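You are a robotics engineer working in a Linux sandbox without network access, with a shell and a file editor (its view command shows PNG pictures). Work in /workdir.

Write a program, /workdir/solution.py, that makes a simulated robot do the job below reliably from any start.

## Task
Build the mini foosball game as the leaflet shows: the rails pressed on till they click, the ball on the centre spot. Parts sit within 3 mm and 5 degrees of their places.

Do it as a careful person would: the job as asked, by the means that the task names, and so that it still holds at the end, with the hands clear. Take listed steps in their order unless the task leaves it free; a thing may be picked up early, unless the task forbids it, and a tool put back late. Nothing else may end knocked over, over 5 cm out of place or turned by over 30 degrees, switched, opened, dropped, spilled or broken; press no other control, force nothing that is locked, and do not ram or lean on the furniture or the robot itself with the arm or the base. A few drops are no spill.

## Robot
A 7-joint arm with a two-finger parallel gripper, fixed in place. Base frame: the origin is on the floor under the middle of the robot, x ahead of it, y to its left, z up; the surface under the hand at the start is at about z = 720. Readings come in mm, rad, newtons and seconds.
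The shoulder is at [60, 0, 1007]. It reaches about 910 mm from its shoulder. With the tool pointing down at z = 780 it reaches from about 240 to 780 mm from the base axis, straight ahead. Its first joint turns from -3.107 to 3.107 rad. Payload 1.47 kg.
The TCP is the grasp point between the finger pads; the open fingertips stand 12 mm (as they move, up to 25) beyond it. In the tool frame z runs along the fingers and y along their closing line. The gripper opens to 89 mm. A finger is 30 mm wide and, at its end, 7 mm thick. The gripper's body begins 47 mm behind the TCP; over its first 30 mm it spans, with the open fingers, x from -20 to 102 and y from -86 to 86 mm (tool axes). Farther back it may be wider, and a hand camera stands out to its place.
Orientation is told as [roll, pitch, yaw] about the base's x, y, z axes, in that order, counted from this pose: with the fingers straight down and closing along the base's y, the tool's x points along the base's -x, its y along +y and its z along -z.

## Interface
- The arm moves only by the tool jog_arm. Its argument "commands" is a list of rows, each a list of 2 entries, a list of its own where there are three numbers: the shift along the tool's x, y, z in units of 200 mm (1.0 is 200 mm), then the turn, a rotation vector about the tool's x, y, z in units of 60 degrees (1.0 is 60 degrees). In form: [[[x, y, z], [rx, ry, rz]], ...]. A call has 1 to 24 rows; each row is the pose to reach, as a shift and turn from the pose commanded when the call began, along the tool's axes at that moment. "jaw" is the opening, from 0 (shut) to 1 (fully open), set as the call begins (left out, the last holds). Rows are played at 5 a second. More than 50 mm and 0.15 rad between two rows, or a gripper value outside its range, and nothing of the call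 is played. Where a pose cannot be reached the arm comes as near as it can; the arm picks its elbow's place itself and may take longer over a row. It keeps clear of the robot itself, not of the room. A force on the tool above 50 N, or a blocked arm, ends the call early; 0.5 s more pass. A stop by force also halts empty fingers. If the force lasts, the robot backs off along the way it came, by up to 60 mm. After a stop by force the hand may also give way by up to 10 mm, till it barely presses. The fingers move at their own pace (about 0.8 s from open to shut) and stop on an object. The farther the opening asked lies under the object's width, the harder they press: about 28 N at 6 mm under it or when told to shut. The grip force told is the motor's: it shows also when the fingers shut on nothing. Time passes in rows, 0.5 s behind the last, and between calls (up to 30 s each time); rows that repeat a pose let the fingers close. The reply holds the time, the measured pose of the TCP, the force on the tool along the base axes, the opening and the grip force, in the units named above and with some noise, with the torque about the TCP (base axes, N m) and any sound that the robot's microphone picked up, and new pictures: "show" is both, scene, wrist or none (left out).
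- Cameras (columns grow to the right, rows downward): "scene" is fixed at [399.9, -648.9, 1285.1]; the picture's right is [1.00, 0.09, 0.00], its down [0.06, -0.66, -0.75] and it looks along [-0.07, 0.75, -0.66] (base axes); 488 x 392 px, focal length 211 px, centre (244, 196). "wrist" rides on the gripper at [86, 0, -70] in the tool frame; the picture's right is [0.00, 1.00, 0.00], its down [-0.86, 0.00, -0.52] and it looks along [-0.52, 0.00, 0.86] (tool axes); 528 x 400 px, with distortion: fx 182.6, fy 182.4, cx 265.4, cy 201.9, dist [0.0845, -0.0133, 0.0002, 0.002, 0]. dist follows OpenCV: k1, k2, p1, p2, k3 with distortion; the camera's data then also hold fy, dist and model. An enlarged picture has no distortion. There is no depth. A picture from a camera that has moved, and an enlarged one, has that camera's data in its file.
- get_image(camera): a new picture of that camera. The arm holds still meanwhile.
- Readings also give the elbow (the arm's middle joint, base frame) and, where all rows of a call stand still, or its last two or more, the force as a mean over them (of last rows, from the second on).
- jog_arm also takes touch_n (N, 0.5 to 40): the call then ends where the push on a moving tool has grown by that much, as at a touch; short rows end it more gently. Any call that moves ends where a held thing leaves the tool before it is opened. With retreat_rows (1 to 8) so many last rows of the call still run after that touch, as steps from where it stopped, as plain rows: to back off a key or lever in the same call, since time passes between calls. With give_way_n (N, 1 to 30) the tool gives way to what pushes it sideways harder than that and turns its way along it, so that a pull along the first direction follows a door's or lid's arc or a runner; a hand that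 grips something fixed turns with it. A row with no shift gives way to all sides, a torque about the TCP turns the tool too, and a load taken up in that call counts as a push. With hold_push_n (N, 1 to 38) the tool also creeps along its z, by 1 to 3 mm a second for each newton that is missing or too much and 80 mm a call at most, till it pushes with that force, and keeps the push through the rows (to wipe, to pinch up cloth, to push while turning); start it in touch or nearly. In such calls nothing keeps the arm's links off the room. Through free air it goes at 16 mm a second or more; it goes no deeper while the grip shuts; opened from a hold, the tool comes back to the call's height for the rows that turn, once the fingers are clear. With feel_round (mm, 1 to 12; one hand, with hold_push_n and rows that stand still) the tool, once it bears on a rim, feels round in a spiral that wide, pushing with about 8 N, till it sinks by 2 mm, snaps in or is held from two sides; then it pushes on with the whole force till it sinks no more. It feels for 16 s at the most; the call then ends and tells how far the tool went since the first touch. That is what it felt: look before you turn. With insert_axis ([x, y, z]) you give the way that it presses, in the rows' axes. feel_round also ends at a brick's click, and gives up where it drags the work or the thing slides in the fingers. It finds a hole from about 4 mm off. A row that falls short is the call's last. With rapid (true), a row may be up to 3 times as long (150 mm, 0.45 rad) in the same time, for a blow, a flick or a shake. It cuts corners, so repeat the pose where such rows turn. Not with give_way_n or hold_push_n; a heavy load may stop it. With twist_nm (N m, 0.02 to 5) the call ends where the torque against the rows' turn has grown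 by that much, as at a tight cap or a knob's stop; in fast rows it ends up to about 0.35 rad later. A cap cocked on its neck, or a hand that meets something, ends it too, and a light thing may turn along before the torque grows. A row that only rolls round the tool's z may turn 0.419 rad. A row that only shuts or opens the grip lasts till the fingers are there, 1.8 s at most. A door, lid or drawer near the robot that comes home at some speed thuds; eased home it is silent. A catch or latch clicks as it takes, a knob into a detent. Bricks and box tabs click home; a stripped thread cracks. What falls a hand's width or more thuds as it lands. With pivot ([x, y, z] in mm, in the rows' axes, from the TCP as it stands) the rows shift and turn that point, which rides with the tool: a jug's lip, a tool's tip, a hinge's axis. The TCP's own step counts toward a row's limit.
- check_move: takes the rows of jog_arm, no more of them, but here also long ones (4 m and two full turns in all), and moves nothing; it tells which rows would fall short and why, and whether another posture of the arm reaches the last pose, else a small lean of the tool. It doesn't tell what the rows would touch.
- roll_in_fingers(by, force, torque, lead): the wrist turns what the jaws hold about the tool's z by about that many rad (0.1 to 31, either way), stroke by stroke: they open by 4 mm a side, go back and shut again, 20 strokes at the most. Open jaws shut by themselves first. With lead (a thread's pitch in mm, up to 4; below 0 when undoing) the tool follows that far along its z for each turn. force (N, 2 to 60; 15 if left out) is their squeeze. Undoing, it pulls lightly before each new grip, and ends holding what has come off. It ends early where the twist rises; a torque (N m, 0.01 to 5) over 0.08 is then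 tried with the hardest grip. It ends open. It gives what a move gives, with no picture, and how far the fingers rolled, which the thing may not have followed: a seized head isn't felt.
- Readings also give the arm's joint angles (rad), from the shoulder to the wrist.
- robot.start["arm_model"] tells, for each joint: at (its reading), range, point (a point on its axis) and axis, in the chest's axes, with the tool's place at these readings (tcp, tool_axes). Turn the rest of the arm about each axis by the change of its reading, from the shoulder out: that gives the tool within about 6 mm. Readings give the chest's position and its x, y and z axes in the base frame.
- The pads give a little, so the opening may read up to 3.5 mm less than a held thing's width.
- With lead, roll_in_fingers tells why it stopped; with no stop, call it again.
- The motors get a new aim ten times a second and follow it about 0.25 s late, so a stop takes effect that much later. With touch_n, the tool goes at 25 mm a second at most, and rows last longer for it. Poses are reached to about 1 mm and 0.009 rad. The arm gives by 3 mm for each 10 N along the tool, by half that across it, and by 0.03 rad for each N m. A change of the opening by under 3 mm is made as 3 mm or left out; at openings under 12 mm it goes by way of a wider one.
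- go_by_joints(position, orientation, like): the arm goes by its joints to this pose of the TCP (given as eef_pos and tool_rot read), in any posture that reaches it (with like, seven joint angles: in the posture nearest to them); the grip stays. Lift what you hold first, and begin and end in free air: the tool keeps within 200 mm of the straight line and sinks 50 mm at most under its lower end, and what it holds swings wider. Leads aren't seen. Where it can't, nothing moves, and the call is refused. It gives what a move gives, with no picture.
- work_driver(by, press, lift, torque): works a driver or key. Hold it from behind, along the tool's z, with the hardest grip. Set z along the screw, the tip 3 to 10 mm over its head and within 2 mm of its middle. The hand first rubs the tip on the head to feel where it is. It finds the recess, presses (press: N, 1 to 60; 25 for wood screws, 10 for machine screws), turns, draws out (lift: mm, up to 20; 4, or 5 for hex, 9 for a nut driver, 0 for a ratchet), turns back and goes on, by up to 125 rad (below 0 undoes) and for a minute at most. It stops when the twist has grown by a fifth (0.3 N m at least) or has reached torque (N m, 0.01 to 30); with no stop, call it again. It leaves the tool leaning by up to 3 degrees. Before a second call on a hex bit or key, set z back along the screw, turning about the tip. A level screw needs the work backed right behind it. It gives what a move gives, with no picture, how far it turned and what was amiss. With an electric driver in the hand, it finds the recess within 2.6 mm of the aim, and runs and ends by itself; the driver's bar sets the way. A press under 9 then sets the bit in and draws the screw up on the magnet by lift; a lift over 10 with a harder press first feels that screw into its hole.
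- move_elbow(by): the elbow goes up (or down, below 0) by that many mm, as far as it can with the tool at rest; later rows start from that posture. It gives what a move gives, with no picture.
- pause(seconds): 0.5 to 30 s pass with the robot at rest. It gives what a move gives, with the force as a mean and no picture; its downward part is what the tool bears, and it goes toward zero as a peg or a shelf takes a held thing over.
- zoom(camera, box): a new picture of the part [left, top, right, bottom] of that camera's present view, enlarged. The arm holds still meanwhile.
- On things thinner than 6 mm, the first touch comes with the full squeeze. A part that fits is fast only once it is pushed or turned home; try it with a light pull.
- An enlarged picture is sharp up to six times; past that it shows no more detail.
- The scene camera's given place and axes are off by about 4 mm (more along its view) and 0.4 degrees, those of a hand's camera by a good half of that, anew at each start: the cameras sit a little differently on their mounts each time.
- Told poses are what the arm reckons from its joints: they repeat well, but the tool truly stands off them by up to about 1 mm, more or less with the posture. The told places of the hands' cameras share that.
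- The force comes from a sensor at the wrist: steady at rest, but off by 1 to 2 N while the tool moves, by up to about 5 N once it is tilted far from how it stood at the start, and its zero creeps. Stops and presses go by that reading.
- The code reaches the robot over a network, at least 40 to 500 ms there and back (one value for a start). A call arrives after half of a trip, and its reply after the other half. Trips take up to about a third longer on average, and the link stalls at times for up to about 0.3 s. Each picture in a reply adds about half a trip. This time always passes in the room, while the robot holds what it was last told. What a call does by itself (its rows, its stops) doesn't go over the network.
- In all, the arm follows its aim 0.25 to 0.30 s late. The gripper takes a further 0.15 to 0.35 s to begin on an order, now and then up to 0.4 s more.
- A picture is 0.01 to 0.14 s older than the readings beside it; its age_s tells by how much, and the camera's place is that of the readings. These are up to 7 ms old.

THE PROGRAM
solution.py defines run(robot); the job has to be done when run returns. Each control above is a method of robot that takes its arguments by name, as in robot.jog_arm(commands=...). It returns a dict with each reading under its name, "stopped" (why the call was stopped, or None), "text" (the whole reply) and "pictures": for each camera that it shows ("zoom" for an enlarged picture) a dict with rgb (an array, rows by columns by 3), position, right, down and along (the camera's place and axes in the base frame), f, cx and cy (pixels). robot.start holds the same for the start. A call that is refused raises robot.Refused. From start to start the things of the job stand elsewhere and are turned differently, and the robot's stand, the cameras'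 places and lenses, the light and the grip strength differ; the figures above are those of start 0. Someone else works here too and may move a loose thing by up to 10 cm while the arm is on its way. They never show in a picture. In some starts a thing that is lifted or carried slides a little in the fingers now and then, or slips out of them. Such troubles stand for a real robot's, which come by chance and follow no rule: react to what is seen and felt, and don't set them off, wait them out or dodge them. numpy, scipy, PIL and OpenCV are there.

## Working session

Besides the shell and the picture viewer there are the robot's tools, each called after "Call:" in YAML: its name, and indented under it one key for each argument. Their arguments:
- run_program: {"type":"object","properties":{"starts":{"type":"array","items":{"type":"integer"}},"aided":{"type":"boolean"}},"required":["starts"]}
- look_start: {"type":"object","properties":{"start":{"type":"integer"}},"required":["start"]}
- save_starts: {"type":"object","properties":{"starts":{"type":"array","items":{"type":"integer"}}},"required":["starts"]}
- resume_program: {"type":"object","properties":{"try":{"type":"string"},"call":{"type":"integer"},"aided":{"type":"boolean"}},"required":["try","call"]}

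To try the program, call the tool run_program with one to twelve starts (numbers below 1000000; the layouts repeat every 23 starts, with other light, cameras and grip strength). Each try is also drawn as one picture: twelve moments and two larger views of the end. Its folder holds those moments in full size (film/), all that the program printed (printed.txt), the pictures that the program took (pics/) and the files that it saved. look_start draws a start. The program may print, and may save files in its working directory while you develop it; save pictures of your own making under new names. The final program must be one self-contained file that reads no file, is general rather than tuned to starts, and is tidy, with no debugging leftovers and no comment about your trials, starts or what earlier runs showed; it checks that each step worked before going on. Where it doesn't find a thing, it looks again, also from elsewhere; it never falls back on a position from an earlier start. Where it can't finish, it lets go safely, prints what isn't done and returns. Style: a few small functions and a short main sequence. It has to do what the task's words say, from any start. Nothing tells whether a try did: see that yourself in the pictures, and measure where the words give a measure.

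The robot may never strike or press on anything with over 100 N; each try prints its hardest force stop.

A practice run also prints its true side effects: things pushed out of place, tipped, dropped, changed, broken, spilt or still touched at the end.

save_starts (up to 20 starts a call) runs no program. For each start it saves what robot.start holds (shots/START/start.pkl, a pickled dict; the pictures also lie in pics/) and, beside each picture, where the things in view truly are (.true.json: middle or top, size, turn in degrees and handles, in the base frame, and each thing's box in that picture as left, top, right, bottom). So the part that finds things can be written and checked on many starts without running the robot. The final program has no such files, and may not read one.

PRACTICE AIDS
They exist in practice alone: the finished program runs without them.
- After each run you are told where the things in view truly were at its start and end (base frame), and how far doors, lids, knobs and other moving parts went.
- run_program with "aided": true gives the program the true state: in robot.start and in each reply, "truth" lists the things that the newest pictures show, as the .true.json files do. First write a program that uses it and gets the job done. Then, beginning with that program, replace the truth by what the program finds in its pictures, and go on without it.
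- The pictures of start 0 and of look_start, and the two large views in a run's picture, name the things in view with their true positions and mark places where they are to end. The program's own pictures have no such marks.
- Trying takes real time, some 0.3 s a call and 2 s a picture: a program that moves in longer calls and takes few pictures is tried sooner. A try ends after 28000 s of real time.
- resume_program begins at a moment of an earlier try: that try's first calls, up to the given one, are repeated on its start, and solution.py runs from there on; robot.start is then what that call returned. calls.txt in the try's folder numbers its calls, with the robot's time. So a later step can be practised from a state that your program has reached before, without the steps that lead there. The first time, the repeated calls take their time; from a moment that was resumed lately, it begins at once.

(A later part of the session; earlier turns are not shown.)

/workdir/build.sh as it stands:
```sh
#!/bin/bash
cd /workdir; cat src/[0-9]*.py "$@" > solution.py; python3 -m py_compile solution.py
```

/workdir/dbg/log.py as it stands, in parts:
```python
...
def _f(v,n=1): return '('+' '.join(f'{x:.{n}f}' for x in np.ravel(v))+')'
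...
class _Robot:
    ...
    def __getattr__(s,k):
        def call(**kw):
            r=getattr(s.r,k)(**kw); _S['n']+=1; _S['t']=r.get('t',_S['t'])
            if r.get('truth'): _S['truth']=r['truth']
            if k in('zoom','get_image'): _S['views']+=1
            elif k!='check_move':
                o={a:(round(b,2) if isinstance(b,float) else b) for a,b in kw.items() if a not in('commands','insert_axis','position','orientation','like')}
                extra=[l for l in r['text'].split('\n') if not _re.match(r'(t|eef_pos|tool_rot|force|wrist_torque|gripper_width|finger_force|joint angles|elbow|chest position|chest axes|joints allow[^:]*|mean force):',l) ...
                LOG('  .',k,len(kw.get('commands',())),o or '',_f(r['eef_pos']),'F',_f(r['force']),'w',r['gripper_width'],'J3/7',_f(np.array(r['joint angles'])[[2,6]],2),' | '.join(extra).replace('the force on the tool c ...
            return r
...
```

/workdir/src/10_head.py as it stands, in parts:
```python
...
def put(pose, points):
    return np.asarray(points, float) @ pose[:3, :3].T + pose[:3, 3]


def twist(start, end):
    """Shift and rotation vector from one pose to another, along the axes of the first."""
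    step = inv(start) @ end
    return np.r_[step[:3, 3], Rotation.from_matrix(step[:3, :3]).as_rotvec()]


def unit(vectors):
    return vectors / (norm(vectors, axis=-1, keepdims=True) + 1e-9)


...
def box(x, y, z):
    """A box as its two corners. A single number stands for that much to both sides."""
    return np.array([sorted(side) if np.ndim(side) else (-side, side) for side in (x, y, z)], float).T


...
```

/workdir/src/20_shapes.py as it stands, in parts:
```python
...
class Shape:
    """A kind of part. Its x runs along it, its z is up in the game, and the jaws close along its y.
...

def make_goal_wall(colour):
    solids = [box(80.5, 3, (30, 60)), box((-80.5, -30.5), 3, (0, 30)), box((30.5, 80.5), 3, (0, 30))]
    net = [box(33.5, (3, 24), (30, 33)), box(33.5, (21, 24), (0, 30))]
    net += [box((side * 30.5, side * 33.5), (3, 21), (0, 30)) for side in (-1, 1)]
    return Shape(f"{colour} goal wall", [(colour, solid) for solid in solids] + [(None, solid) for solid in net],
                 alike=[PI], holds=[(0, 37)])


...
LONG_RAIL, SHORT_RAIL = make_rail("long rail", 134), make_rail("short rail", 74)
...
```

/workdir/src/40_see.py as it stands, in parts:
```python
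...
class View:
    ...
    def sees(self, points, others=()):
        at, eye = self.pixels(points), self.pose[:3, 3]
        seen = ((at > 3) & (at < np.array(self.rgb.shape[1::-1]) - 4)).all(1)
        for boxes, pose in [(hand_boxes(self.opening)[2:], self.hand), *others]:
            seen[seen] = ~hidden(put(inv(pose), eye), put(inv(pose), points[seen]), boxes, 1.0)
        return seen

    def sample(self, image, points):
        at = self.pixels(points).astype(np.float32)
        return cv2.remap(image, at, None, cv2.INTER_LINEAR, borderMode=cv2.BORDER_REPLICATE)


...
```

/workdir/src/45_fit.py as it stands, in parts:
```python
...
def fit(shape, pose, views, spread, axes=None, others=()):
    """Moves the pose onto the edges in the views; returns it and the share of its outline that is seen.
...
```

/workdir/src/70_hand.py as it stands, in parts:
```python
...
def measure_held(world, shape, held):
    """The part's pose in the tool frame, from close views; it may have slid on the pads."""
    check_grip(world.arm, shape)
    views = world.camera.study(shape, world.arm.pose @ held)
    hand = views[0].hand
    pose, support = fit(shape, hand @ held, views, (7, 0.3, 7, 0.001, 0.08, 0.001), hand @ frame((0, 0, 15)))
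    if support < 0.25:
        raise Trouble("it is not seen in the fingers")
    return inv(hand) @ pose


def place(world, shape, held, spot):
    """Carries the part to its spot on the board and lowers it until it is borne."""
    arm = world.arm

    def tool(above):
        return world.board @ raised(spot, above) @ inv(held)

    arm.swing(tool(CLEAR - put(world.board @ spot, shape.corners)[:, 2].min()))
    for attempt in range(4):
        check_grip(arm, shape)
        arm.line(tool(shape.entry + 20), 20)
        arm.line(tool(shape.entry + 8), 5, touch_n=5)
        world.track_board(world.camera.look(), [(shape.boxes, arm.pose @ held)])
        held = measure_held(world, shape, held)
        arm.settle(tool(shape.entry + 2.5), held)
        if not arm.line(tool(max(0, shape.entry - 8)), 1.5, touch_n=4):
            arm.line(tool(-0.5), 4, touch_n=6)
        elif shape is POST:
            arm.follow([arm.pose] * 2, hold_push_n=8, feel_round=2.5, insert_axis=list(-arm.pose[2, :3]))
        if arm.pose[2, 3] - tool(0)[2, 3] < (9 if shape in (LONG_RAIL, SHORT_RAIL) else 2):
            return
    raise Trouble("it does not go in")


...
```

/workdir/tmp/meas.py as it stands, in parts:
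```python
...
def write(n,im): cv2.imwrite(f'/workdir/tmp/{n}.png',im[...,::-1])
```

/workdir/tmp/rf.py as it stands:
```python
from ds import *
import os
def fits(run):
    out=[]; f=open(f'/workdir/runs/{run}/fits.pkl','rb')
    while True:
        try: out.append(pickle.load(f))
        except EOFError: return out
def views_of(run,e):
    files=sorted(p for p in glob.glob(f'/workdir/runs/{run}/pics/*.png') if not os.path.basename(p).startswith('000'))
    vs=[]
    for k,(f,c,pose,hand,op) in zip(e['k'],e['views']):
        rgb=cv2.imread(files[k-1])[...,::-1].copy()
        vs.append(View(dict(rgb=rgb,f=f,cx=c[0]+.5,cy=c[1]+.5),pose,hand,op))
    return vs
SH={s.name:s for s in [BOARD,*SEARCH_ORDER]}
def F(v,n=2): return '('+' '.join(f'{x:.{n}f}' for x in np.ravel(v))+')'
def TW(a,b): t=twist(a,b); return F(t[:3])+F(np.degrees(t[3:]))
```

View /workdir/tmp/m.png

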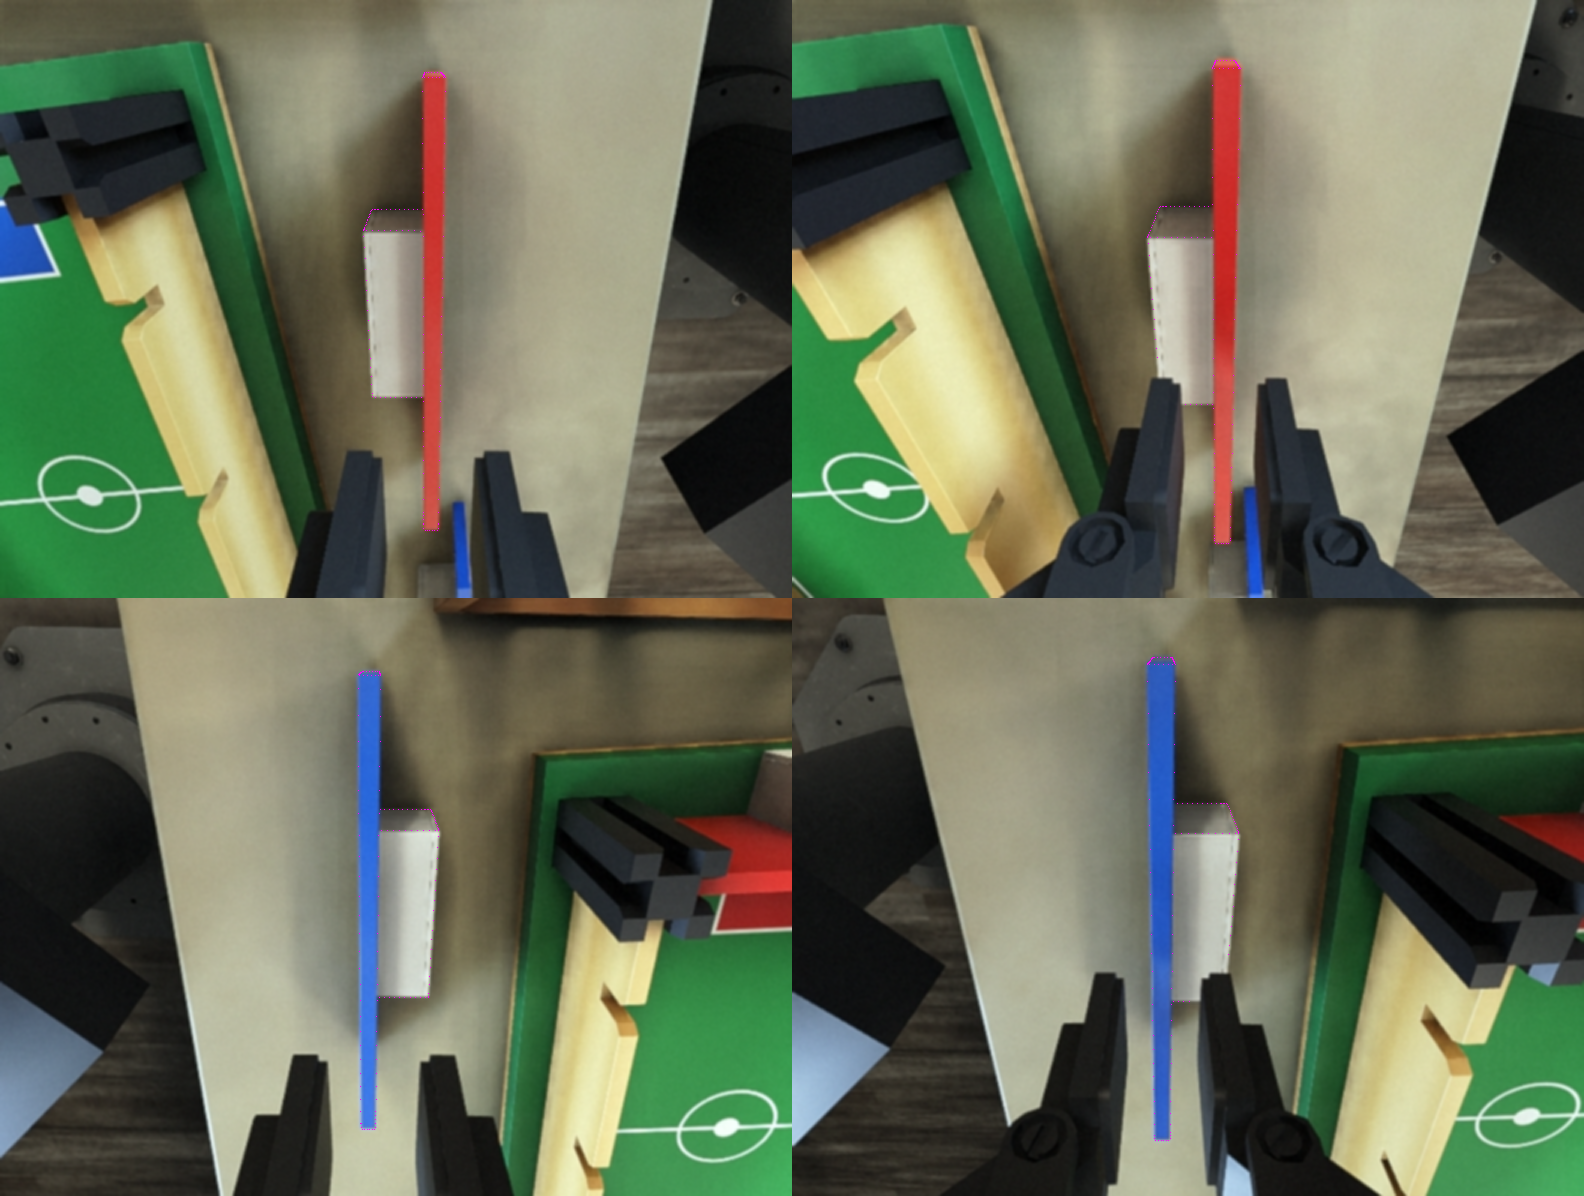

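```bash
cd /workdir/tmp && cat > t8.py <<'E'
from rf import *
from scipy.ndimage import gaussian_filter1d
run='014_start30'
# edges across the wall: (x, z, y-range)
E={'nearTop':(80.5,60,(-2,2)),'nearBot':(80.5,0,(-2,2)),'farTop':(-80.5,60,(-2,2)),'boxNearTop':(33.5,33,(8,18)),'boxNearBot':(33.5,0,(8,18)),'boxFarTop':(-33.5,33,(14,20))}
for e in fits(run):
    if e['n'] in (208,242,219,230,253) and e['got'][1]>0.7:
        P=e['got'][0]; print(e['n'],e['shape'])
        for v in views_of(run,e):
            eye=put(inv(P),v.pose[:3,3]); s=np.sign(eye[0])
            for k,(x,z,yr) in E.items():
                pts=np.array([(s*x,y,z) for y in np.linspace(*yr,9)])
                if not v.sees(put(P,pts)).all(): continue
                ray=unit(pts[4]*(1,0,1)-eye*(1,0,1)); ac=np.cross(ray,(0,1,0)); ac*=np.sign(ac[0])*s
                off=np.arange(-3,3,0.02)
                pr=v.sample(v.rgb,put(P,pts[:,None]+off[:,None]*ac)).mean(0)
                g=norm(gaussian_filter1d(pr,5,axis=0,order=1),axis=1)
                pk=[i for i in range(1,len(g)-1) if g[i]>g[i-1] and g[i]>=g[i+1] and g[i]>0.12]
                print('  ',k,'eye',F(eye*(s,1,1),1),' '.join(f'{off[i]:.2f}({g[i]:.1f})' for i in sorted(pk,key=lambda i:-g[i])[:3]))
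E
python3 t8.py
```

```text
208 red goal wall
   nearTop eye (85.0 0.7 176.4) 0.54(1.8) 1.90(1.8)
   nearBot eye (85.0 0.7 176.4) 0.60(1.4) -1.48(1.3) 2.26(0.3)
   farTop eye (85.0 0.7 176.4) 0.22(2.1) -2.42(0.2)
   boxNearTop eye (85.0 0.7 176.4) -0.30(2.5)
   boxNearBot eye (85.0 0.7 176.4) -0.04(0.7) -2.20(0.3) 2.60(0.1)
219 red goal wall
   nearTop eye (85.7 -0.3 135.8) 2.36(5.0) 1.00(2.3) 1.94(2.2)
   nearBot eye (85.7 -0.3 135.8) 0.14(4.8) -2.36(1.6) -2.12(1.5)
   boxNearBot eye (85.7 -0.3 135.8) -0.02(4.6) -1.22(0.1)
   boxNearTop eye (85.7 -0.3 135.7) 1.28(1.6) 0.26(1.4) 0.88(1.3)
   boxNearBot eye (85.7 -0.3 135.7) 0.00(5.1) -0.64(0.7)
   farTop eye (85.7 -0.3 135.7) 0.04(7.7) -1.76(0.4)
230 red goal wall
   nearTop eye (85.4 -0.3 136.2) 2.24(5.4) 0.82(2.6) 1.72(1.7)
   nearBot eye (85.4 -0.3 136.2) 0.18(5.1) -2.36(1.9) -2.58(1.5)
   boxNearBot eye (85.4 -0.3 136.2) -0.08(4.0)
   boxNearTop eye (85.5 -0.3 136.2) 0.08(2.8) 0.66(1.6) 1.02(1.0)
   boxNearBot eye (85.5 -0.3 136.2) -0.02(3.8)
   farTop eye (85.5 -0.3 136.2) 0.10(6.8)
242 blue goal wall
   nearTop eye (84.4 0.7 177.4) 0.36(1.5) 1.50(0.9) 2.68(0.3)
   nearBot eye (84.4 0.7 177.4) -1.44(1.0) 0.30(0.6) 2.30(0.2)
   farTop eye (84.4 0.7 177.4) 0.50(2.5)
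   boxNearTop eye (84.4 0.7 177.4) -0.10(2.4) -1.36(0.3) 2.68(0.2)
   boxNearBot eye (84.4 0.7 177.4) -0.10(0.9) -2.74(0.2)
253 blue goal wall
   nearTop eye (87.0 0.3 131.2) 0.82(4.3) 2.86(2.8) 1.10(1.9)
   nearBot eye (87.0 0.3 131.2) 0.02(5.2) -2.44(0.4) -1.46(0.3)
   boxNearBot eye (87.0 0.3 131.2) 0.02(1.5) -1.60(0.2) -1.88(0.2)
   boxNearTop eye (87.0 0.3 131.3) 0.02(5.4) 0.86(0.8) 1.24(0.6)
   boxNearBot eye (87.0 0.3 131.3) 0.00(1.4) -1.60(0.2)
   farTop eye (87.0 0.3 131.3) 0.02(4.3) -1.10(2.3) -1.64(2.2)
```

```bash
cd /workdir/tmp && cat > t9.py <<'E'
from rf import *
run='014_start30'
FS=[e for e in fits(run) if e['n'] in (219,230,253,208,242) and e['got'][1]>0.7]
VS=[views_of(run,e) for e in FS]
def mk(L,Lb,Hb,D=24):
    solids = [box(L, 3, (30, 60)), box((-L, -30), 3, (0, 30)), box((30, L), 3, (0, 30))]
    net = [box(Lb, (3, D), (30, Hb)), box(Lb, (21, D), (0, 30))]
    net += [box((side * 30, side * Lb), (3, 21), (0, 30)) for side in (-1, 1)]
    return Shape('g', [('red', s) for s in solids+net])
for g in ((80.5,33.5,33),(80.5,33,33),(80.5,32.5,33),(80.5,32.5,32.5),(80.5,33,32.5),(80.5,33,33.5),(80.7,33,33),(80.5,32,32)):
    s=mk(*g); o=[]
    for e,v in zip(FS,VS):
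        P,sup=fit(s,e['pose'],v,e['spread'],e['axes'],e['others']); A=e['axes']; t=twist(A,P@inv(e['pose'])@A)
        o.append(f"{t[0]:5.2f} {t[2]:5.2f} {np.degrees(t[4]):5.2f} s{sup:.2f}")
    print(g,' | '.join(o))
E
python3 t9.py
```

```text
(80.5, 33.5, 33) -0.31  0.00  0.00 s0.77 | -1.19  3.12  0.55 s0.80 |  0.13  0.19 -0.11 s0.81 |  0.10  0.00  0.00 s0.79 | -1.56 -0.51  1.19 s0.81
(80.5, 33, 33) -0.01  0.00  0.00 s0.80 | -0.54  3.55 -0.05 s0.84 |  0.70  0.41 -0.49 s0.86 | -0.26  0.00  0.00 s0.82 | -0.96 -0.37  0.86 s0.81
(80.5, 32.5, 33)  0.33  0.00  0.00 s0.78 |  0.01  3.28  0.02 s0.81 |  1.23  0.10 -0.35 s0.83 | -0.61  0.00  0.00 s0.80 | -0.45 -0.72  1.07 s0.80
(80.5, 32.5, 32.5)  0.28  0.00  0.00 s0.77 | -0.06  2.90  0.35 s0.79 |  1.20 -0.27 -0.09 s0.80 | -0.57  0.00  0.00 s0.79 | -0.45 -1.12  1.33 s0.79
(80.5, 33, 32.5) -0.03  0.00  0.00 s0.76 | -0.43  3.78 -0.30 s0.80 |  0.78  0.69 -0.70 s0.82 | -0.20  0.00  0.00 s0.80 | -0.98 -0.99  1.32 s0.75
(80.5, 33, 33.5)  0.06  0.00  0.00 s0.83 | -0.46  3.75 -0.24 s0.87 |  0.76  0.63 -0.64 s0.90 | -0.31  0.00  0.00 s0.84 | -0.98 -0.03  0.66 s0.85
(80.7, 33, 33) -0.05  0.00  0.00 s0.81 | -0.60  3.78 -0.10 s0.84 |  0.61  0.56 -0.45 s0.85 | -0.19  0.00  0.00 s0.82 | -1.00 -0.54  1.08 s0.81
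(80.5, 32, 32)  0.43  0.00  0.00 s0.73 |  0.52  2.36  0.56 s0.76 |  1.72 -0.83  0.18 s0.77 | -0.98  0.00  0.00 s0.74 |  0.03 -1.68  1.64 s0.74
```

```bash
cd /workdir/tmp && sed -i 's/^for g in .*/for g in ((80.5,33,34),(80.5,33,34.5),(80.5,33,35),(80.5,32.5,34),(80.5,33.5,34),(80.3,33,34),(80.7,33,34),(80.5,32.75,33.75),(80.5,33,34,24.5),(80.5,33,34,23.5)):/' t9.py && python3 t9.py
```

```text
(80.5, 33, 34)  0.16  0.00  0.00 s0.84 | -0.42  3.94 -0.37 s0.88 |  0.82  0.85 -0.80 s0.91 | -0.37  0.00  0.00 s0.85 | -0.96  0.25  0.49 s0.87
(80.5, 33, 34.5)  0.24  0.00  0.00 s0.83 | -0.40  4.13 -0.50 s0.87 |  0.92  1.09 -1.04 s0.88 | -0.44  0.00  0.00 s0.84 | -0.85  0.47  0.23 s0.87
(80.5, 33, 35)  0.30  0.00  0.00 s0.80 | -0.38  4.13 -0.51 s0.84 |  0.92  1.69 -1.42 s0.86 | -0.48  0.00  0.00 s0.81 | -0.80  0.72  0.07 s0.83
(80.5, 32.5, 34)  0.40  0.00  0.00 s0.79 |  0.11  4.18 -0.70 s0.85 |  1.36  1.00 -1.06 s0.86 | -0.70  0.00  0.00 s0.80 | -0.36  0.02  0.49 s0.80
(80.5, 33.5, 34) -0.12  0.00  0.00 s0.78 | -1.06  4.30 -0.41 s0.82 |  0.23  1.09 -0.82 s0.83 | -0.08  0.00  0.00 s0.80 | -1.04 -0.55  0.36 s0.81
(80.3, 33, 34)  0.21  0.00  0.00 s0.82 | -0.32  3.78 -0.40 s0.85 |  0.92  0.67 -0.81 s0.89 | -0.41  0.00  0.00 s0.85 | -0.84  0.04  0.47 s0.87
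(80.7, 33, 34)  0.10  0.00  0.00 s0.84 | -0.54  4.14 -0.36 s0.89 |  0.78  1.07 -0.90 s0.90 | -0.32  0.00  0.00 s0.83 | -0.99  0.40  0.43 s0.85
(80.5, 32.75, 33.75)  0.24  0.00  0.00 s0.82 | -0.23  3.98 -0.43 s0.87 |  1.04  0.88 -0.87 s0.89 | -0.49  0.00  0.00 s0.83 | -0.67  0.01  0.56 s0.83
(80.5, 33, 34, 24.5)  0.12  0.00  0.00 s0.78 | -0.33  6.21 -2.06 s0.74 | -0.85  4.44 -0.42 s0.75 | -0.33  0.00  0.00 s0.80 | -1.02  0.46  0.41 s0.76
(80.5, 33, 34, 23.5)  0.22  0.00  0.00 s0.78 | -0.37  3.80 -0.32 s0.81 |  2.15 -1.67 -1.40 s0.80 | -0.42  0.00  0.00 s0.78 |  0.12 -1.88  0.12 s0.73
```

```bash
cd /workdir && python3 - <<'E'
import re
p='src/20_shapes.py'; s=open(p).read()
a=s.index('def make_goal_wall'); b=s.index('    return Shape(f"{colour} goal wall"')
s=s[:a]+'''def make_goal_wall(colour):
    solids = [box(80.5, 3, (31, 60)), box((-80.5, -30), 3, (0, 31)), box((30, 80.5), 3, (0, 31))]
    net = [box(33, (3, 24), (31, 34)), box(33, (21, 24), (0, 31))]
    net += [box((side * 30, side * 33), (3, 21), (0, 31)) for side in (-1, 1)]
'''+s[b:]
s=s.replace('holds=[(0, 37)]','holds=[(0, 38)]')
open(p,'w').write(s)
p='src/70_hand.py'; s=open(p).read()
s=s.replace("(9 if shape in (LONG_RAIL, SHORT_RAIL) else 2)","(9 if shape in (LONG_RAIL, SHORT_RAIL) else 4)").replace("(7, 0.3, 7, 0.001, 0.08, 0.001)","(7, 0.6, 7, 0.001, 0.08, 0.001)")
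open(p,'w').write(s)
p='dbg/log.py'; s=open(p).read()
s=s.replace("_f(r['eef_pos']),'F'","_f(r['eef_pos']),_f(np.degrees(r['tool_rot'])),'F'")
open(p,'w').write(s)
E
./build.sh dbg/log.py
```

```text
(no output)
```

Call:
run_program:
  starts: [30]

```text
start 30: the program ran to its end; ended at 1168 s after 652 calls; force stops 0; side effects: none; picture: runs/015_start30/film.png
truly, at the start (base frame, mm): game board middle [399.0, 399.0, 732.0], turned -41.0 degrees; corner post middle [150.0, 347.0, 762.0], turned -31.0 degrees; corner post middle [108.0, 381.0, 762.0], turned -24.0 degrees; corner post middle [267.0, 226.0, 762.0], turned -32.0 degrees; corner post middle [398.0, 68.0, 762.0], turned 111.0 degrees; side wall middle [522.0, 212.0, 754.0], turned 44.0 degrees; red goal wall middle [351.0, 228.0, 750.0], turned -47.0 degrees; side wall middle [552.0, 181.0, 754.0], turned 44.0 degrees; blue goal wall middle [205.0, 359.0, 750.0], turned -44.0 degrees; red two-player rod middle [142.0, 535.0, 758.0], turned -45.0 degrees; blue three-player rod middle [134.0, 604.0, 758.0], turned 135.0 degrees; red three-player rod middle [65.0, 611.0, 758.0], turned -45.0 degrees; blue two-player rod middle [210.0, 527.0, 758.0], turned 135.0 degrees; small ball middle [-24.0, 629.0, 734.0], turned -72.0 degrees; long rail middle [578.0, 122.0, 728.0], turned 45.0 degrees; short rail middle [596.0, -18.0, 728.0], turned 57.0 degrees
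truly, at the end (base frame, mm): game board middle [399.0, 395.0, 732.0], turned -40.0 degrees; corner post middle [567.0, 368.0, 770.0], turned 50.0 degrees; corner post middle [342.0, 556.0, 770.0], turned -40.0 degrees; corner post middle [230.0, 423.0, 770.0], turned -40.0 degrees; corner post middle [456.0, 234.0, 770.0], turned -40.0 degrees; side wall middle [343.0, 329.0, 774.0], turned -40.0 degrees; red goal wall middle [278.0, 497.0, 774.0], turned 50.0 degrees; side wall middle [454.0, 462.0, 774.0], turned -40.0 degrees; blue goal wall middle [519.0, 294.0, 774.0], turned -130.0 degrees; red two-player rod middle [306.0, 448.0, 776.0], turned -40.0 degrees; blue three-player rod middle [386.0, 436.0, 776.0], turned 140.0 degrees; red three-player rod middle [413.0, 357.0, 776.0], turned -40.0 degrees; blue two-player rod middle [494.0, 346.0, 776.0], turned 140.0 degrees; small ball middle [-24.0, 629.0, 734.0], turned -72.0 degrees; long rail middle [454.0, 462.0, 804.0], turned -40.0 degrees; short rail middle [512.0, 302.0, 812.0], turned 51.0 degrees
Refused: row 1 steps farther than a row can; nothing moved
```

```bash
cd /workdir && n=$(grep -m1 'PLAN red 2' runs/015_start30/log.txt | sed 's/\[\([0-9]*\).*/\1/'); grep -v '  \. ' runs/015_start30/log.txt | awk -F'[][ ]' -v n=$n '$2>=n' | grep -v 'fit board' | cut -c1-150 | head -120
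```

```text
[248 514] PLAN red 2-player rod 0.0 (157.2 550.8 770.8) grip (39.0 0.0 12.9) lean 0 spin -0.65
[252 522]   fit red 2-player rod 1 (-0.09 -0.11 -2.39)(-1.24 0.13 0.10) 0.51
[252 522]  measure red 2-player rod 0.25 (157.2 551.0 768.4)
[254 525]   fit red 2-player rod 1 (-0.23 -0.12 -1.17)(0.05 -0.48 -0.00) 0.5
[254 525]  measure red 2-player rod 0.23 (157.3 551.2 767.2)
[258 534] PICK red 2-player rod done
[265 540]   fit red 2-player rod 3 (-2.54 0.62 -1.95)(0.00 1.93 0.03) 0.34
[270 550] PLACE red 2-player rod done
[273 554] PLAN red 3-player rod 0.0 (80.9 627.4 770.4) grip (0.0 0.0 12.9) lean 0 spin -0.75
[276 560]   fit red 3-player rod 1 (-0.25 0.07 -0.08)(-0.03 0.78 0.07) 0.51
[276 560]  measure red 3-player rod 0.18 (81.1 627.5 770.3)
[278 564]   fit red 3-player rod 1 (0.18 -0.09 -0.54)(0.49 0.12 0.01) 0.55
[278 564]  measure red 3-player rod 0.17 (80.9 627.5 769.8)
[282 573] PICK red 3-player rod done
[290 582]   fit red 3-player rod 3 (-2.07 0.68 -0.58)(0.00 -0.99 0.03) 0.45
[293 589] PLACE red 3-player rod done
[296 593] PLAN blue 3-player rod 0.0 (119.2 589.2 771.2) grip (0.0 0.0 12.9) lean 0 spin -0.68
[299 600]   fit blue 3-player rod 1 (-0.28 0.22 -1.76)(0.38 -0.10 -0.04) 0.53
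[299 600]  measure blue 3-player rod 0.19 (118.8 589.1 769.4)
[301 603]   fit blue 3-player rod 1 (0.33 0.04 0.79)(0.29 0.03 -0.06) 0.51
[301 603]  measure blue 3-player rod 0.14 (119.0 589.4 770.2)
[305 612] PICK blue 3-player rod done
[312 620]   fit blue 3-player rod 3 (-2.11 0.57 0.13)(-0.00 -0.20 0.02) 0.47
[315 627] PLACE blue 3-player rod done
[318 631] PLAN blue 2-player rod 0.0 (195.8 512.9 770.8) grip (39.0 0.0 12.9) lean 0 spin -0.49
[321 636]   fit blue 2-player rod 1 (-0.81 0.25 -2.02)(-0.28 1.80 -0.04) 0.61
[321 636]  measure blue 2-player rod 0.39 (195.0 512.5 768.8)
[323 639]   fit blue 2-player rod 1 (0.29 0.01 0.91)(0.36 0.41 0.02) 0.59
[323 639]  measure blue 2-player rod 0.33 (195.2 512.7 769.7)
[327 648] PICK blue 2-player rod done
[334 656]   fit blue 2-player rod 3 (-1.48 0.62 -1.06)(0.00 1.31 -0.06) 0.48
[337 662] PLACE blue 2-player rod done
[340 667] PLAN long rail 0.0 (633.3 116.3 720.0) grip (46.0 0.0 28.0) lean 0 spin 0.51
[343 673]   fit long rail 1 (-0.36 1.15 0.00)(0.00 0.00 -0.33) 0.67
[343 673]  measure long rail 0.46 (632.2 116.9 720.0)
[345 678]   fit long rail 1 (-0.36 -1.13 0.00)(0.00 0.00 0.45) 0.62
[345 678]  measure long rail 0.33 (632.7 115.9 720.0)
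[349 687] PICK long rail done
[356 695]   fit long rail 3 (-2.46 0.57 0.35)(-0.00 -1.59 0.04) 0.73
[366 705]   fit long rail 3 (0.60 -0.04 0.04)(-0.00 0.12 0.03) 0.78
[371 714] PLACE long rail done
[394 739] PLAN long rail 0.0 (578.6 123.1 720.0) grip (46.0 0.0 28.0) lean 0 spin 0.52
[397 746]   fit long rail 1 (-0.29 1.05 0.00)(0.00 0.00 -0.29) 0.67
[397 746]  measure long rail 0.47 (577.6 123.6 720.0)
[399 751]   fit long rail 1 (-0.20 -0.07 0.00)(0.00 0.00 0.47) 0.04
[399 751]  measure long rail -0.0 (577.5 123.5 720.0)
[399 751] TROUBLE in pick it is not where it was
[413 775] PLAN long rail 0.0 (666.4 168.2 720.0) grip (46.0 0.0 28.0) lean 0 spin 0.48
[416 783]   fit long rail 1 (-0.14 1.18 0.00)(0.00 0.00 -0.22) 0.71
[416 783]  measure long rail 0.51 (665.5 168.9 720.0)
[418 788]   fit long rail 1 (-0.50 -0.89 0.00)(0.00 0.00 0.38) 0.67
[418 788]  measure long rail 0.41 (665.8 167.9 720.0)
[422 798] PICK long rail done
[430 807]   fit long rail 3 (-1.64 0.64 1.75)(-0.00 -0.73 0.01) 0.75
[433 813] PLACE long rail done
[456 839] PLAN short rail 0.0 (659.8 -52.6 720.0) grip (0.0 0.0 28.0) lean 0 spin 0.53
[460 849]   fit short rail 1 (-0.73 0.33 0.00)(0.00 0.00 0.02) 0.61
[460 849]  measure short rail 0.46 (659.0 -52.6 720.0)
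[462 854]   fit short rail 1 (0.06 -0.34 0.00)(0.00 0.00 0.11) 0.67
[462 854]  measure short rail 0.48 (659.2 -52.8 720.0)
[466 863] PICK short rail done
[473 874]   fit short rail 2 (-1.67 0.74 0.93)(0.00 -0.50 0.02) 0.78
[482 884]   fit short rail 2 (0.02 0.02 -0.00)(-0.00 0.07 0.01) 0.76
[490 892]   fit short rail 2 (0.08 0.16 -1.46)(-0.00 1.18 0.02) 0.79
[493 898] PLACE short rail done
[516 923] PLAN short rail 0.0 (596.7 -17.0 720.0) grip (0.0 0.0 28.0) lean 0 spin 1.02
[520 932]   fit short rail 1 (-0.77 0.32 0.00)(0.00 0.00 -0.22) 0.63
[520 932]  measure short rail 0.43 (596.0 -17.5 720.0)
[522 938]   fit short rail 1 (0.57 -0.19 0.00)(0.00 0.00 0.01) 0.74
[522 938]  measure short rail 0.32 (596.5 -17.1 720.0)
[526 947] PICK short rail done
[532 954]   fit short rail 2 (-2.22 0.48 -1.10)(-0.00 1.06 -0.01) 0.82
[539 960]   fit short rail 2 (0.07 -0.01 -0.10)(-0.00 0.02 -0.01) 0.77
[547 967]   fit short rail 2 (-0.37 0.18 2.24)(-0.00 -1.49 0.03) 0.8
[554 974]   fit short rail 2 (0.02 0.00 -0.08)(-0.00 0.14 0.01) 0.82
[557 980] TROUBLE in place it does not go in
[601 1057] SURVEY missing []
[601 1057] PLAN short rail 104.4 (900.4 -60.1 720.0) grip (-7.7 0.0 32.4) lean 31 spin -0.43
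[605 1075]   fit short rail 1 (0.59 6.90 0.00)(0.00 0.00 -2.64) 0.14
[605 1075]  measure short rail 0.0 (904.2 -54.3 720.0)
[605 1075] TROUBLE in pick it is not where it was
[649 1156] SURVEY missing []
[649 1156] PLAN short rail 35315.8 (972.1 53.9 720.0) grip (2.7 0.0 30.3) lean 10 spin 1.63
[651 1168] Traceback (most recent call last):
Refused: row 1 steps farther than a row can; nothing moved
[651 1168] END cpu 65 views 183
```

View /workdir/runs/015_start30/film.png

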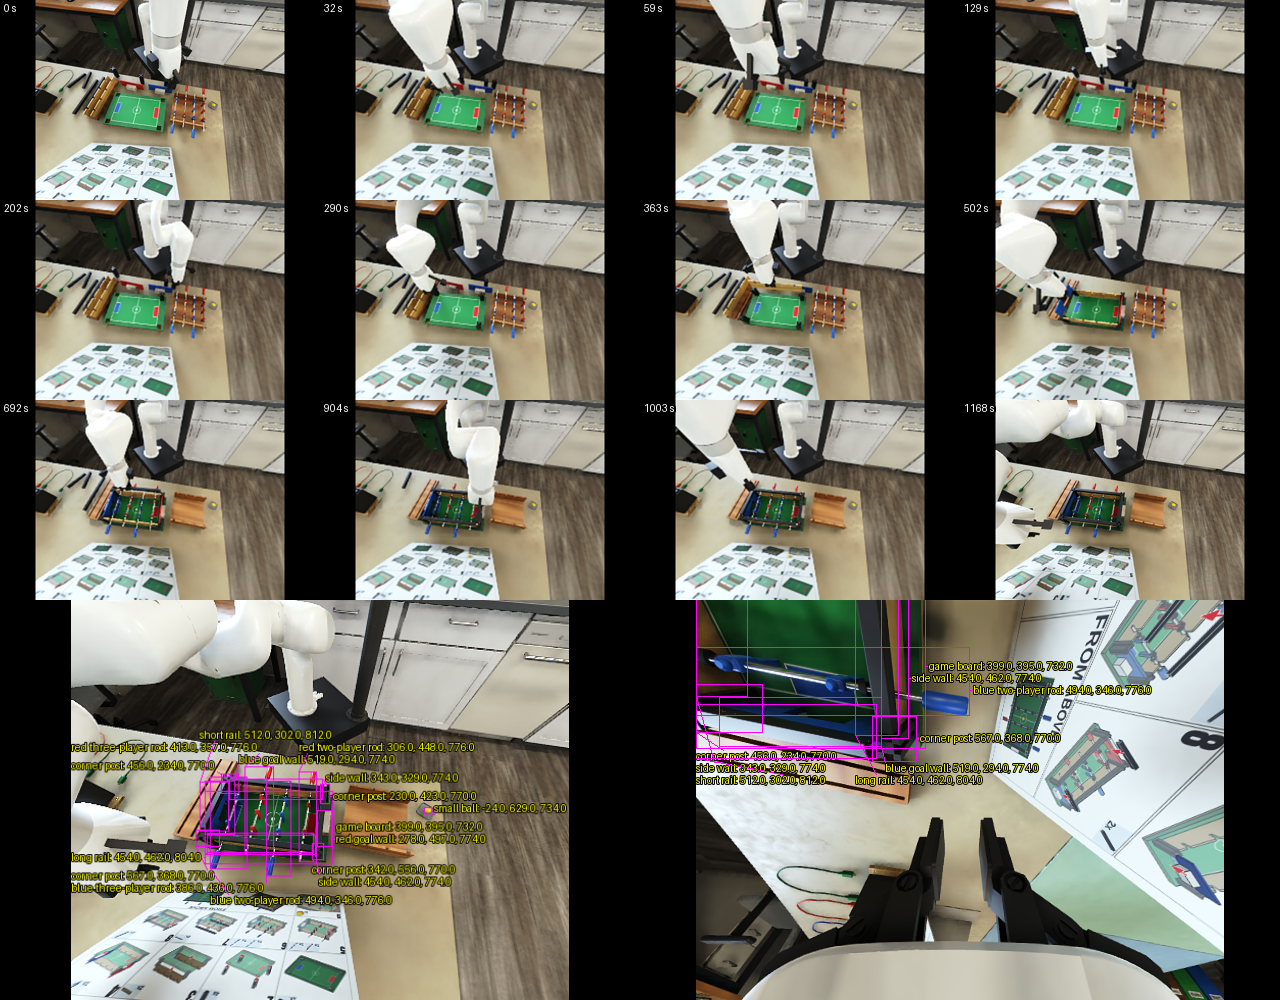

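```bash
cd /workdir && f(){ awk -F'[][ ]' -v a=$1 -v b=$2 '$2>=a && $2<=b' runs/015_start30/log.txt | sed 's/J3.7 ([^)]*)//; s/jog_arm//' | cut -c1-200; }; f 350 394; echo; f 433 456 | grep -n -i 'heard\|click'; f 493 516 | tail -14; f 527 558
```

```text
[350 692]   .  23  (377.7 300.3 859.1) (0.1 0.2 140.1) F (0.9 -0.7 0.0) w 13.9  
[351 693]   .  1  (378.7 299.5 860.1) (0.0 0.2 140.1) F (1.0 -0.6 -0.1) w 13.9  
[352 695]   .  3 {'touch_n': 5} (378.5 299.7 847.8) (-0.3 -0.3 140.1) F (0.8 -0.7 0.1) w 13.9  
[353 695]   fit board 1 (0.12 -0.06 0.11)(0.00 0.00 0.12) 0.88
[356 695]   fit long rail 3 (-2.46 0.57 0.35)(-0.00 -1.59 0.04) 0.73
[357 698]   .  4 {'touch_n': 4} (379.7 298.7 842.9) (0.2 1.5 140.1) F (0.9 -0.7 0.0) w 13.9  
[358 699]   .  4 {'touch_n': 4} (381.1 299.1 842.6) (-0.3 2.0 140.1) F (1.0 -0.6 0.1) w 13.9  
[359 700]   .  4 {'touch_n': 4} (380.4 298.6 842.9) (0.3 1.6 140.1) F (0.9 -0.6 0.0) w 13.9  
[360 703]   .  7 {'touch_n': 4} (380.5 298.7 837.0) (-0.1 1.8 140.5) F (1.1 -0.3 1.4) w 13.9  stopped in row 7: TOUCH
[361 704]   .  2  (380.9 298.7 860.8) (0.2 1.2 140.0) F (0.9 -0.7 -0.2) w 13.9  
[362 705]   .  3 {'touch_n': 5} (379.7 299.0 847.9) (-0.3 1.7 140.5) F (0.9 -0.6 0.0) w 13.9  
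[363 705]   fit board 1 (-0.13 -0.10 -0.32)(0.00 0.00 0.01) 0.9
[366 705]   fit long rail 3 (0.60 -0.04 0.04)(-0.00 0.12 0.03) 0.78
[367 708]   .  4 {'touch_n': 4} (380.3 298.9 842.3) (0.3 1.3 140.0) F (0.9 -0.6 0.1) w 13.9  
[368 709]   .  4 {'touch_n': 4} (379.8 298.4 843.3) (-0.2 1.2 140.0) F (0.7 -0.6 0.0) w 13.9  
[369 711]   .  4 {'touch_n': 4} (380.3 299.9 842.1) (0.2 1.7 140.5) F (0.7 -0.4 0.0) w 13.9  
[370 713]   .  7 {'touch_n': 4} (379.4 299.0 832.0) (-0.2 1.7 140.1) F (0.4 -1.1 0.2) w 13.9  
[371 714]   .  3 {'touch_n': 6} (379.8 298.9 825.4) (0.0 0.5 140.1) F (-0.7 -1.6 3.8) w 13.9  
[371 714] PLACE long rail done
[372 716]   .  3 {'jaw': 0.27} (379.8 299.0 824.3) (0.0 1.2 140.2) F (0.8 -0.5 0.5) w 24.4  
[373 718]   .  5  (380.3 299.2 853.8) (0.0 1.2 140.2) F (0.7 -0.6 0.4) w 24.4  
[374 719]   .  1  (379.7 299.1 872.7) (-0.1 1.2 140.2) F (0.8 -0.8 0.3) w 24.4  
[375 720]   .  5 {'jaw': 0} (343.1 329.0 866.4) (0.2 0.0 140.1) F (0.8 -0.7 0.4) w 0.0  
[376 721]   .  1  (343.4 328.9 866.4) (0.2 0.0 140.1) F (0.9 -0.6 0.4) w 0.0  
[377 723]   .  5 {'touch_n': 5} (343.3 329.0 845.3) (-0.3 -0.1 140.1) F (0.8 -0.7 0.7) w 0.0  
[378 724]   .  1  (343.4 329.4 843.6) (-0.3 -0.1 140.1) F (0.7 -0.6 0.7) w 0.0  
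[379 725]   .  1  (343.7 329.3 842.6) (-0.3 -0.1 140.1) F (0.8 -0.5 0.6) w 0.0  
[380 726]   .  1  (343.5 329.3 840.9) (-0.3 -0.1 140.1) F (0.9 -0.6 0.5) w 0.0  
[381 727]   .  1  (343.6 329.3 839.6) (-0.3 -0.1 140.1) F (0.7 -0.7 0.7) w 0.0  
[382 728]   .  1  (343.7 329.3 837.7) (-0.3 -0.1 140.1) F (0.9 -0.5 0.5) w 0.0  
[383 729]   .  1  (343.9 329.6 837.4) (-0.3 -0.1 140.1) F (0.9 -0.4 2.5) w 0.0  
[384 730]   .  1  (344.0 329.7 837.4) (-0.3 -0.1 140.1) F (0.5 -1.0 5.2) w 0.0  
[385 731]   .  1  (344.5 330.2 837.5) (-0.4 -0.1 140.1) F (-0.1 -1.6 8.9) w 0.0  
[386 732]   .  1  (344.5 330.4 837.5) (-0.5 0.0 140.1) F (0.7 -2.5 10.5) w 0.0  
[387 732]   .  1  (344.6 330.6 837.4) (-0.5 -0.1 140.1) F (-1.6 -3.3 14.7) w 0.0  
[388 733]   .  1  (344.4 330.7 836.5) (-0.4 -0.1 140.1) F (-2.0 -3.8 15.1) w 0.0  heard: snap
[389 734]   .  1  (344.5 330.8 836.4) (-0.4 -0.1 140.1) F (-3.3 -5.0 19.1) w 0.0  
[390 735]   .  1  (344.5 330.8 836.4) (-0.5 -0.1 140.1) F (-3.1 -4.5 20.5) w 0.0  
[391 736]   .  1  (344.6 330.9 836.4) (-0.6 -0.1 140.1) F (-4.2 -5.8 24.4) w 0.0  
[392 737]   .  1  (344.7 331.0 836.4) (-0.6 0.0 140.1) F (-3.5 -7.6 26.6) w 0.0  
[393 738]   .  1  (344.8 331.1 836.4) (-0.6 0.0 140.1) F (-4.7 -9.0 30.7) w 0.0  
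[394 739]   .  2  (342.2 327.9 871.6) (0.3 0.0 140.3) F (0.9 -0.2 0.5) w 0.0  
[394 739] PLAN long rail 0.0 (578.6 123.1 720.0) grip (46.0 0.0 28.0) lean 0 spin 0.52

23:[454 837]   .  1  (457.1 464.9 836.5) (-0.6 0.0 139.7) F (-1.2 -2.8 19.2) w 0.0  heard: snap
[504 911]   .  1  (285.1 490.1 838.4) (0.1 0.1 -129.6) F (0.9 -0.7 0.6) w 0.0  
[505 912]   .  1  (285.2 490.2 837.9) (0.1 0.1 -129.6) F (0.9 -0.4 1.5) w 0.0  
[506 913]   .  1  (285.2 490.2 837.6) (0.1 0.1 -129.6) F (0.5 -1.2 4.2) w 0.0  
[507 914]   .  1  (285.2 490.1 837.6) (0.0 0.2 -129.6) F (0.5 -1.3 6.9) w 0.0  
[508 915]   .  1  (285.3 490.2 837.5) (0.0 0.2 -129.6) F (0.1 -2.1 8.8) w 0.0  
[509 916]   .  1  (285.3 490.2 837.5) (0.0 0.2 -129.6) F (-0.2 -3.0 10.6) w 0.0  
[510 917]   .  1  (285.3 490.3 837.4) (0.0 0.2 -129.6) F (-1.2 -4.8 14.1) w 0.0  
[511 918]   .  1  (285.3 490.4 837.4) (0.0 0.2 -129.7) F (-1.6 -5.7 16.0) w 0.0  
[512 919]   .  1  (285.4 490.5 837.3) (0.0 0.2 -129.7) F (-2.6 -7.5 19.6) w 0.0  
[513 920]   .  1  (285.4 490.6 837.3) (0.0 0.2 -129.7) F (-2.9 -8.4 21.3) w 0.0  
[514 921]   .  1  (285.1 490.2 836.4) (0.0 0.1 -129.7) F (-4.0 -10.9 24.1) w 0.0  heard: snap
[515 922]   .  1  (285.2 490.2 836.4) (-0.1 0.1 -129.7) F (-3.8 -10.4 25.1) w 0.0  
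[516 923]   .  2  (285.8 488.5 871.6) (0.0 0.1 -129.7) F (1.0 -0.6 0.1) w 0.0  
[516 923] PLAN short rail 0.0 (596.7 -17.0 720.0) grip (0.0 0.0 28.0) lean 0 spin 1.02
[527 951]   .  20  (512.1 301.3 860.3) (0.0 0.1 -129.6) F (0.9 -0.6 0.5) w 13.9  
[528 952]   .  1  (511.4 302.1 859.9) (0.0 0.1 -130.1) F (0.7 -0.4 0.0) w 13.9  
[529 954]   .  3 {'touch_n': 5} (511.4 301.0 847.1) (0.0 0.1 -130.1) F (0.8 -0.2 0.1) w 13.9  
[530 954]   fit board 1 (-0.02 0.06 0.07)(0.00 0.00 -0.04) 0.92
[532 954]   fit short rail 2 (-2.22 0.48 -1.10)(-0.00 1.06 -0.01) 0.82
[533 956]   .  4 {'touch_n': 4} (512.9 303.5 841.8) (0.2 -1.4 -129.6) F (0.9 -0.3 0.7) w 13.9  
[534 957]   .  8 {'touch_n': 4} (513.7 303.6 841.7) (0.2 -1.2 -129.6) F (0.6 0.0 1.0) w 13.9  stopped in row 4: TOUCH
[535 958]   .  1  (512.1 303.3 857.9) (-0.3 -1.2 -130.2) F (0.8 -0.2 -0.1) w 13.9  
[536 960]   .  3 {'touch_n': 5} (513.3 304.0 846.7) (0.1 -0.7 -129.6) F (0.8 -0.2 0.3) w 13.9  
[537 960]   fit board 1 (0.08 0.27 0.10)(0.00 0.00 -0.03) 0.91
[539 960]   fit short rail 2 (0.07 -0.01 -0.10)(-0.00 0.02 -0.01) 0.77
[540 962]   .  4 {'touch_n': 4} (512.4 304.0 840.8) (0.2 -1.2 -130.1) F (0.6 -0.3 -0.1) w 13.9  
[541 964]   .  4 {'touch_n': 4} (513.3 303.4 842.0) (-0.3 -1.3 -130.1) F (0.7 -0.2 0.0) w 13.9  
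[542 965]   .  8 {'touch_n': 4} (513.5 303.2 841.3) (-0.2 -1.0 -130.1) F (0.7 0.0 0.6) w 13.9  stopped in row 4: TOUCH
[543 966]   .  1  (512.4 303.6 858.2) (-0.1 -1.2 -129.6) F (0.4 -0.8 -0.6) w 13.9  
[544 967]   .  3 {'touch_n': 5} (513.2 303.6 846.4) (0.4 -1.2 -130.1) F (0.7 -0.5 0.0) w 13.9  
[545 967]   fit board 1 (-0.07 -0.17 -0.09)(0.00 0.00 0.02) 0.92
[547 967]   fit short rail 2 (-0.37 0.18 2.24)(-0.00 -1.49 0.03) 0.8
[548 970]   .  4 {'touch_n': 4} (512.8 303.8 843.5) (-0.3 0.3 -129.6) F (0.8 -0.5 0.0) w 13.9  
[549 972]   .  8 {'touch_n': 4} (513.2 304.1 839.0) (0.2 0.9 -129.9) F (0.4 -0.5 1.5) w 13.9  stopped in row 7: TOUCH
[550 973]   .  2  (513.0 303.6 861.3) (-0.2 0.3 -130.0) F (0.5 -0.2 -0.2) w 13.9  
[551 974]   .  3 {'touch_n': 5} (511.9 303.8 847.6) (-0.2 0.3 -130.0) F (0.6 -0.3 0.1) w 13.9  
[552 974]   fit board 1 (-0.18 0.18 -0.18)(0.00 0.00 0.03) 0.91
[554 974]   fit short rail 2 (0.02 0.00 -0.08)(-0.00 0.14 0.01) 0.82
[555 977]   .  4 {'touch_n': 4} (513.3 303.9 843.3) (0.3 0.4 -130.0) F (0.7 -0.4 0.0) w 13.9  
[556 978]   .  4 {'touch_n': 4} (513.1 303.8 842.6) (-0.2 0.3 -129.5) F (0.5 -0.4 0.2) w 13.9  
[557 980]   .  7 {'touch_n': 4} (512.8 304.1 839.5) (0.0 0.4 -130.0) F (0.5 -0.5 1.4) w 13.9  stopped in row 6: TOUCH
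[557 980] TROUBLE in place it does not go in
[558 982]   .  3 {'jaw': 0.27} (512.9 304.1 839.5) (0.0 0.4 -129.9) F (0.5 -0.4 0.2) w 24.4  
```

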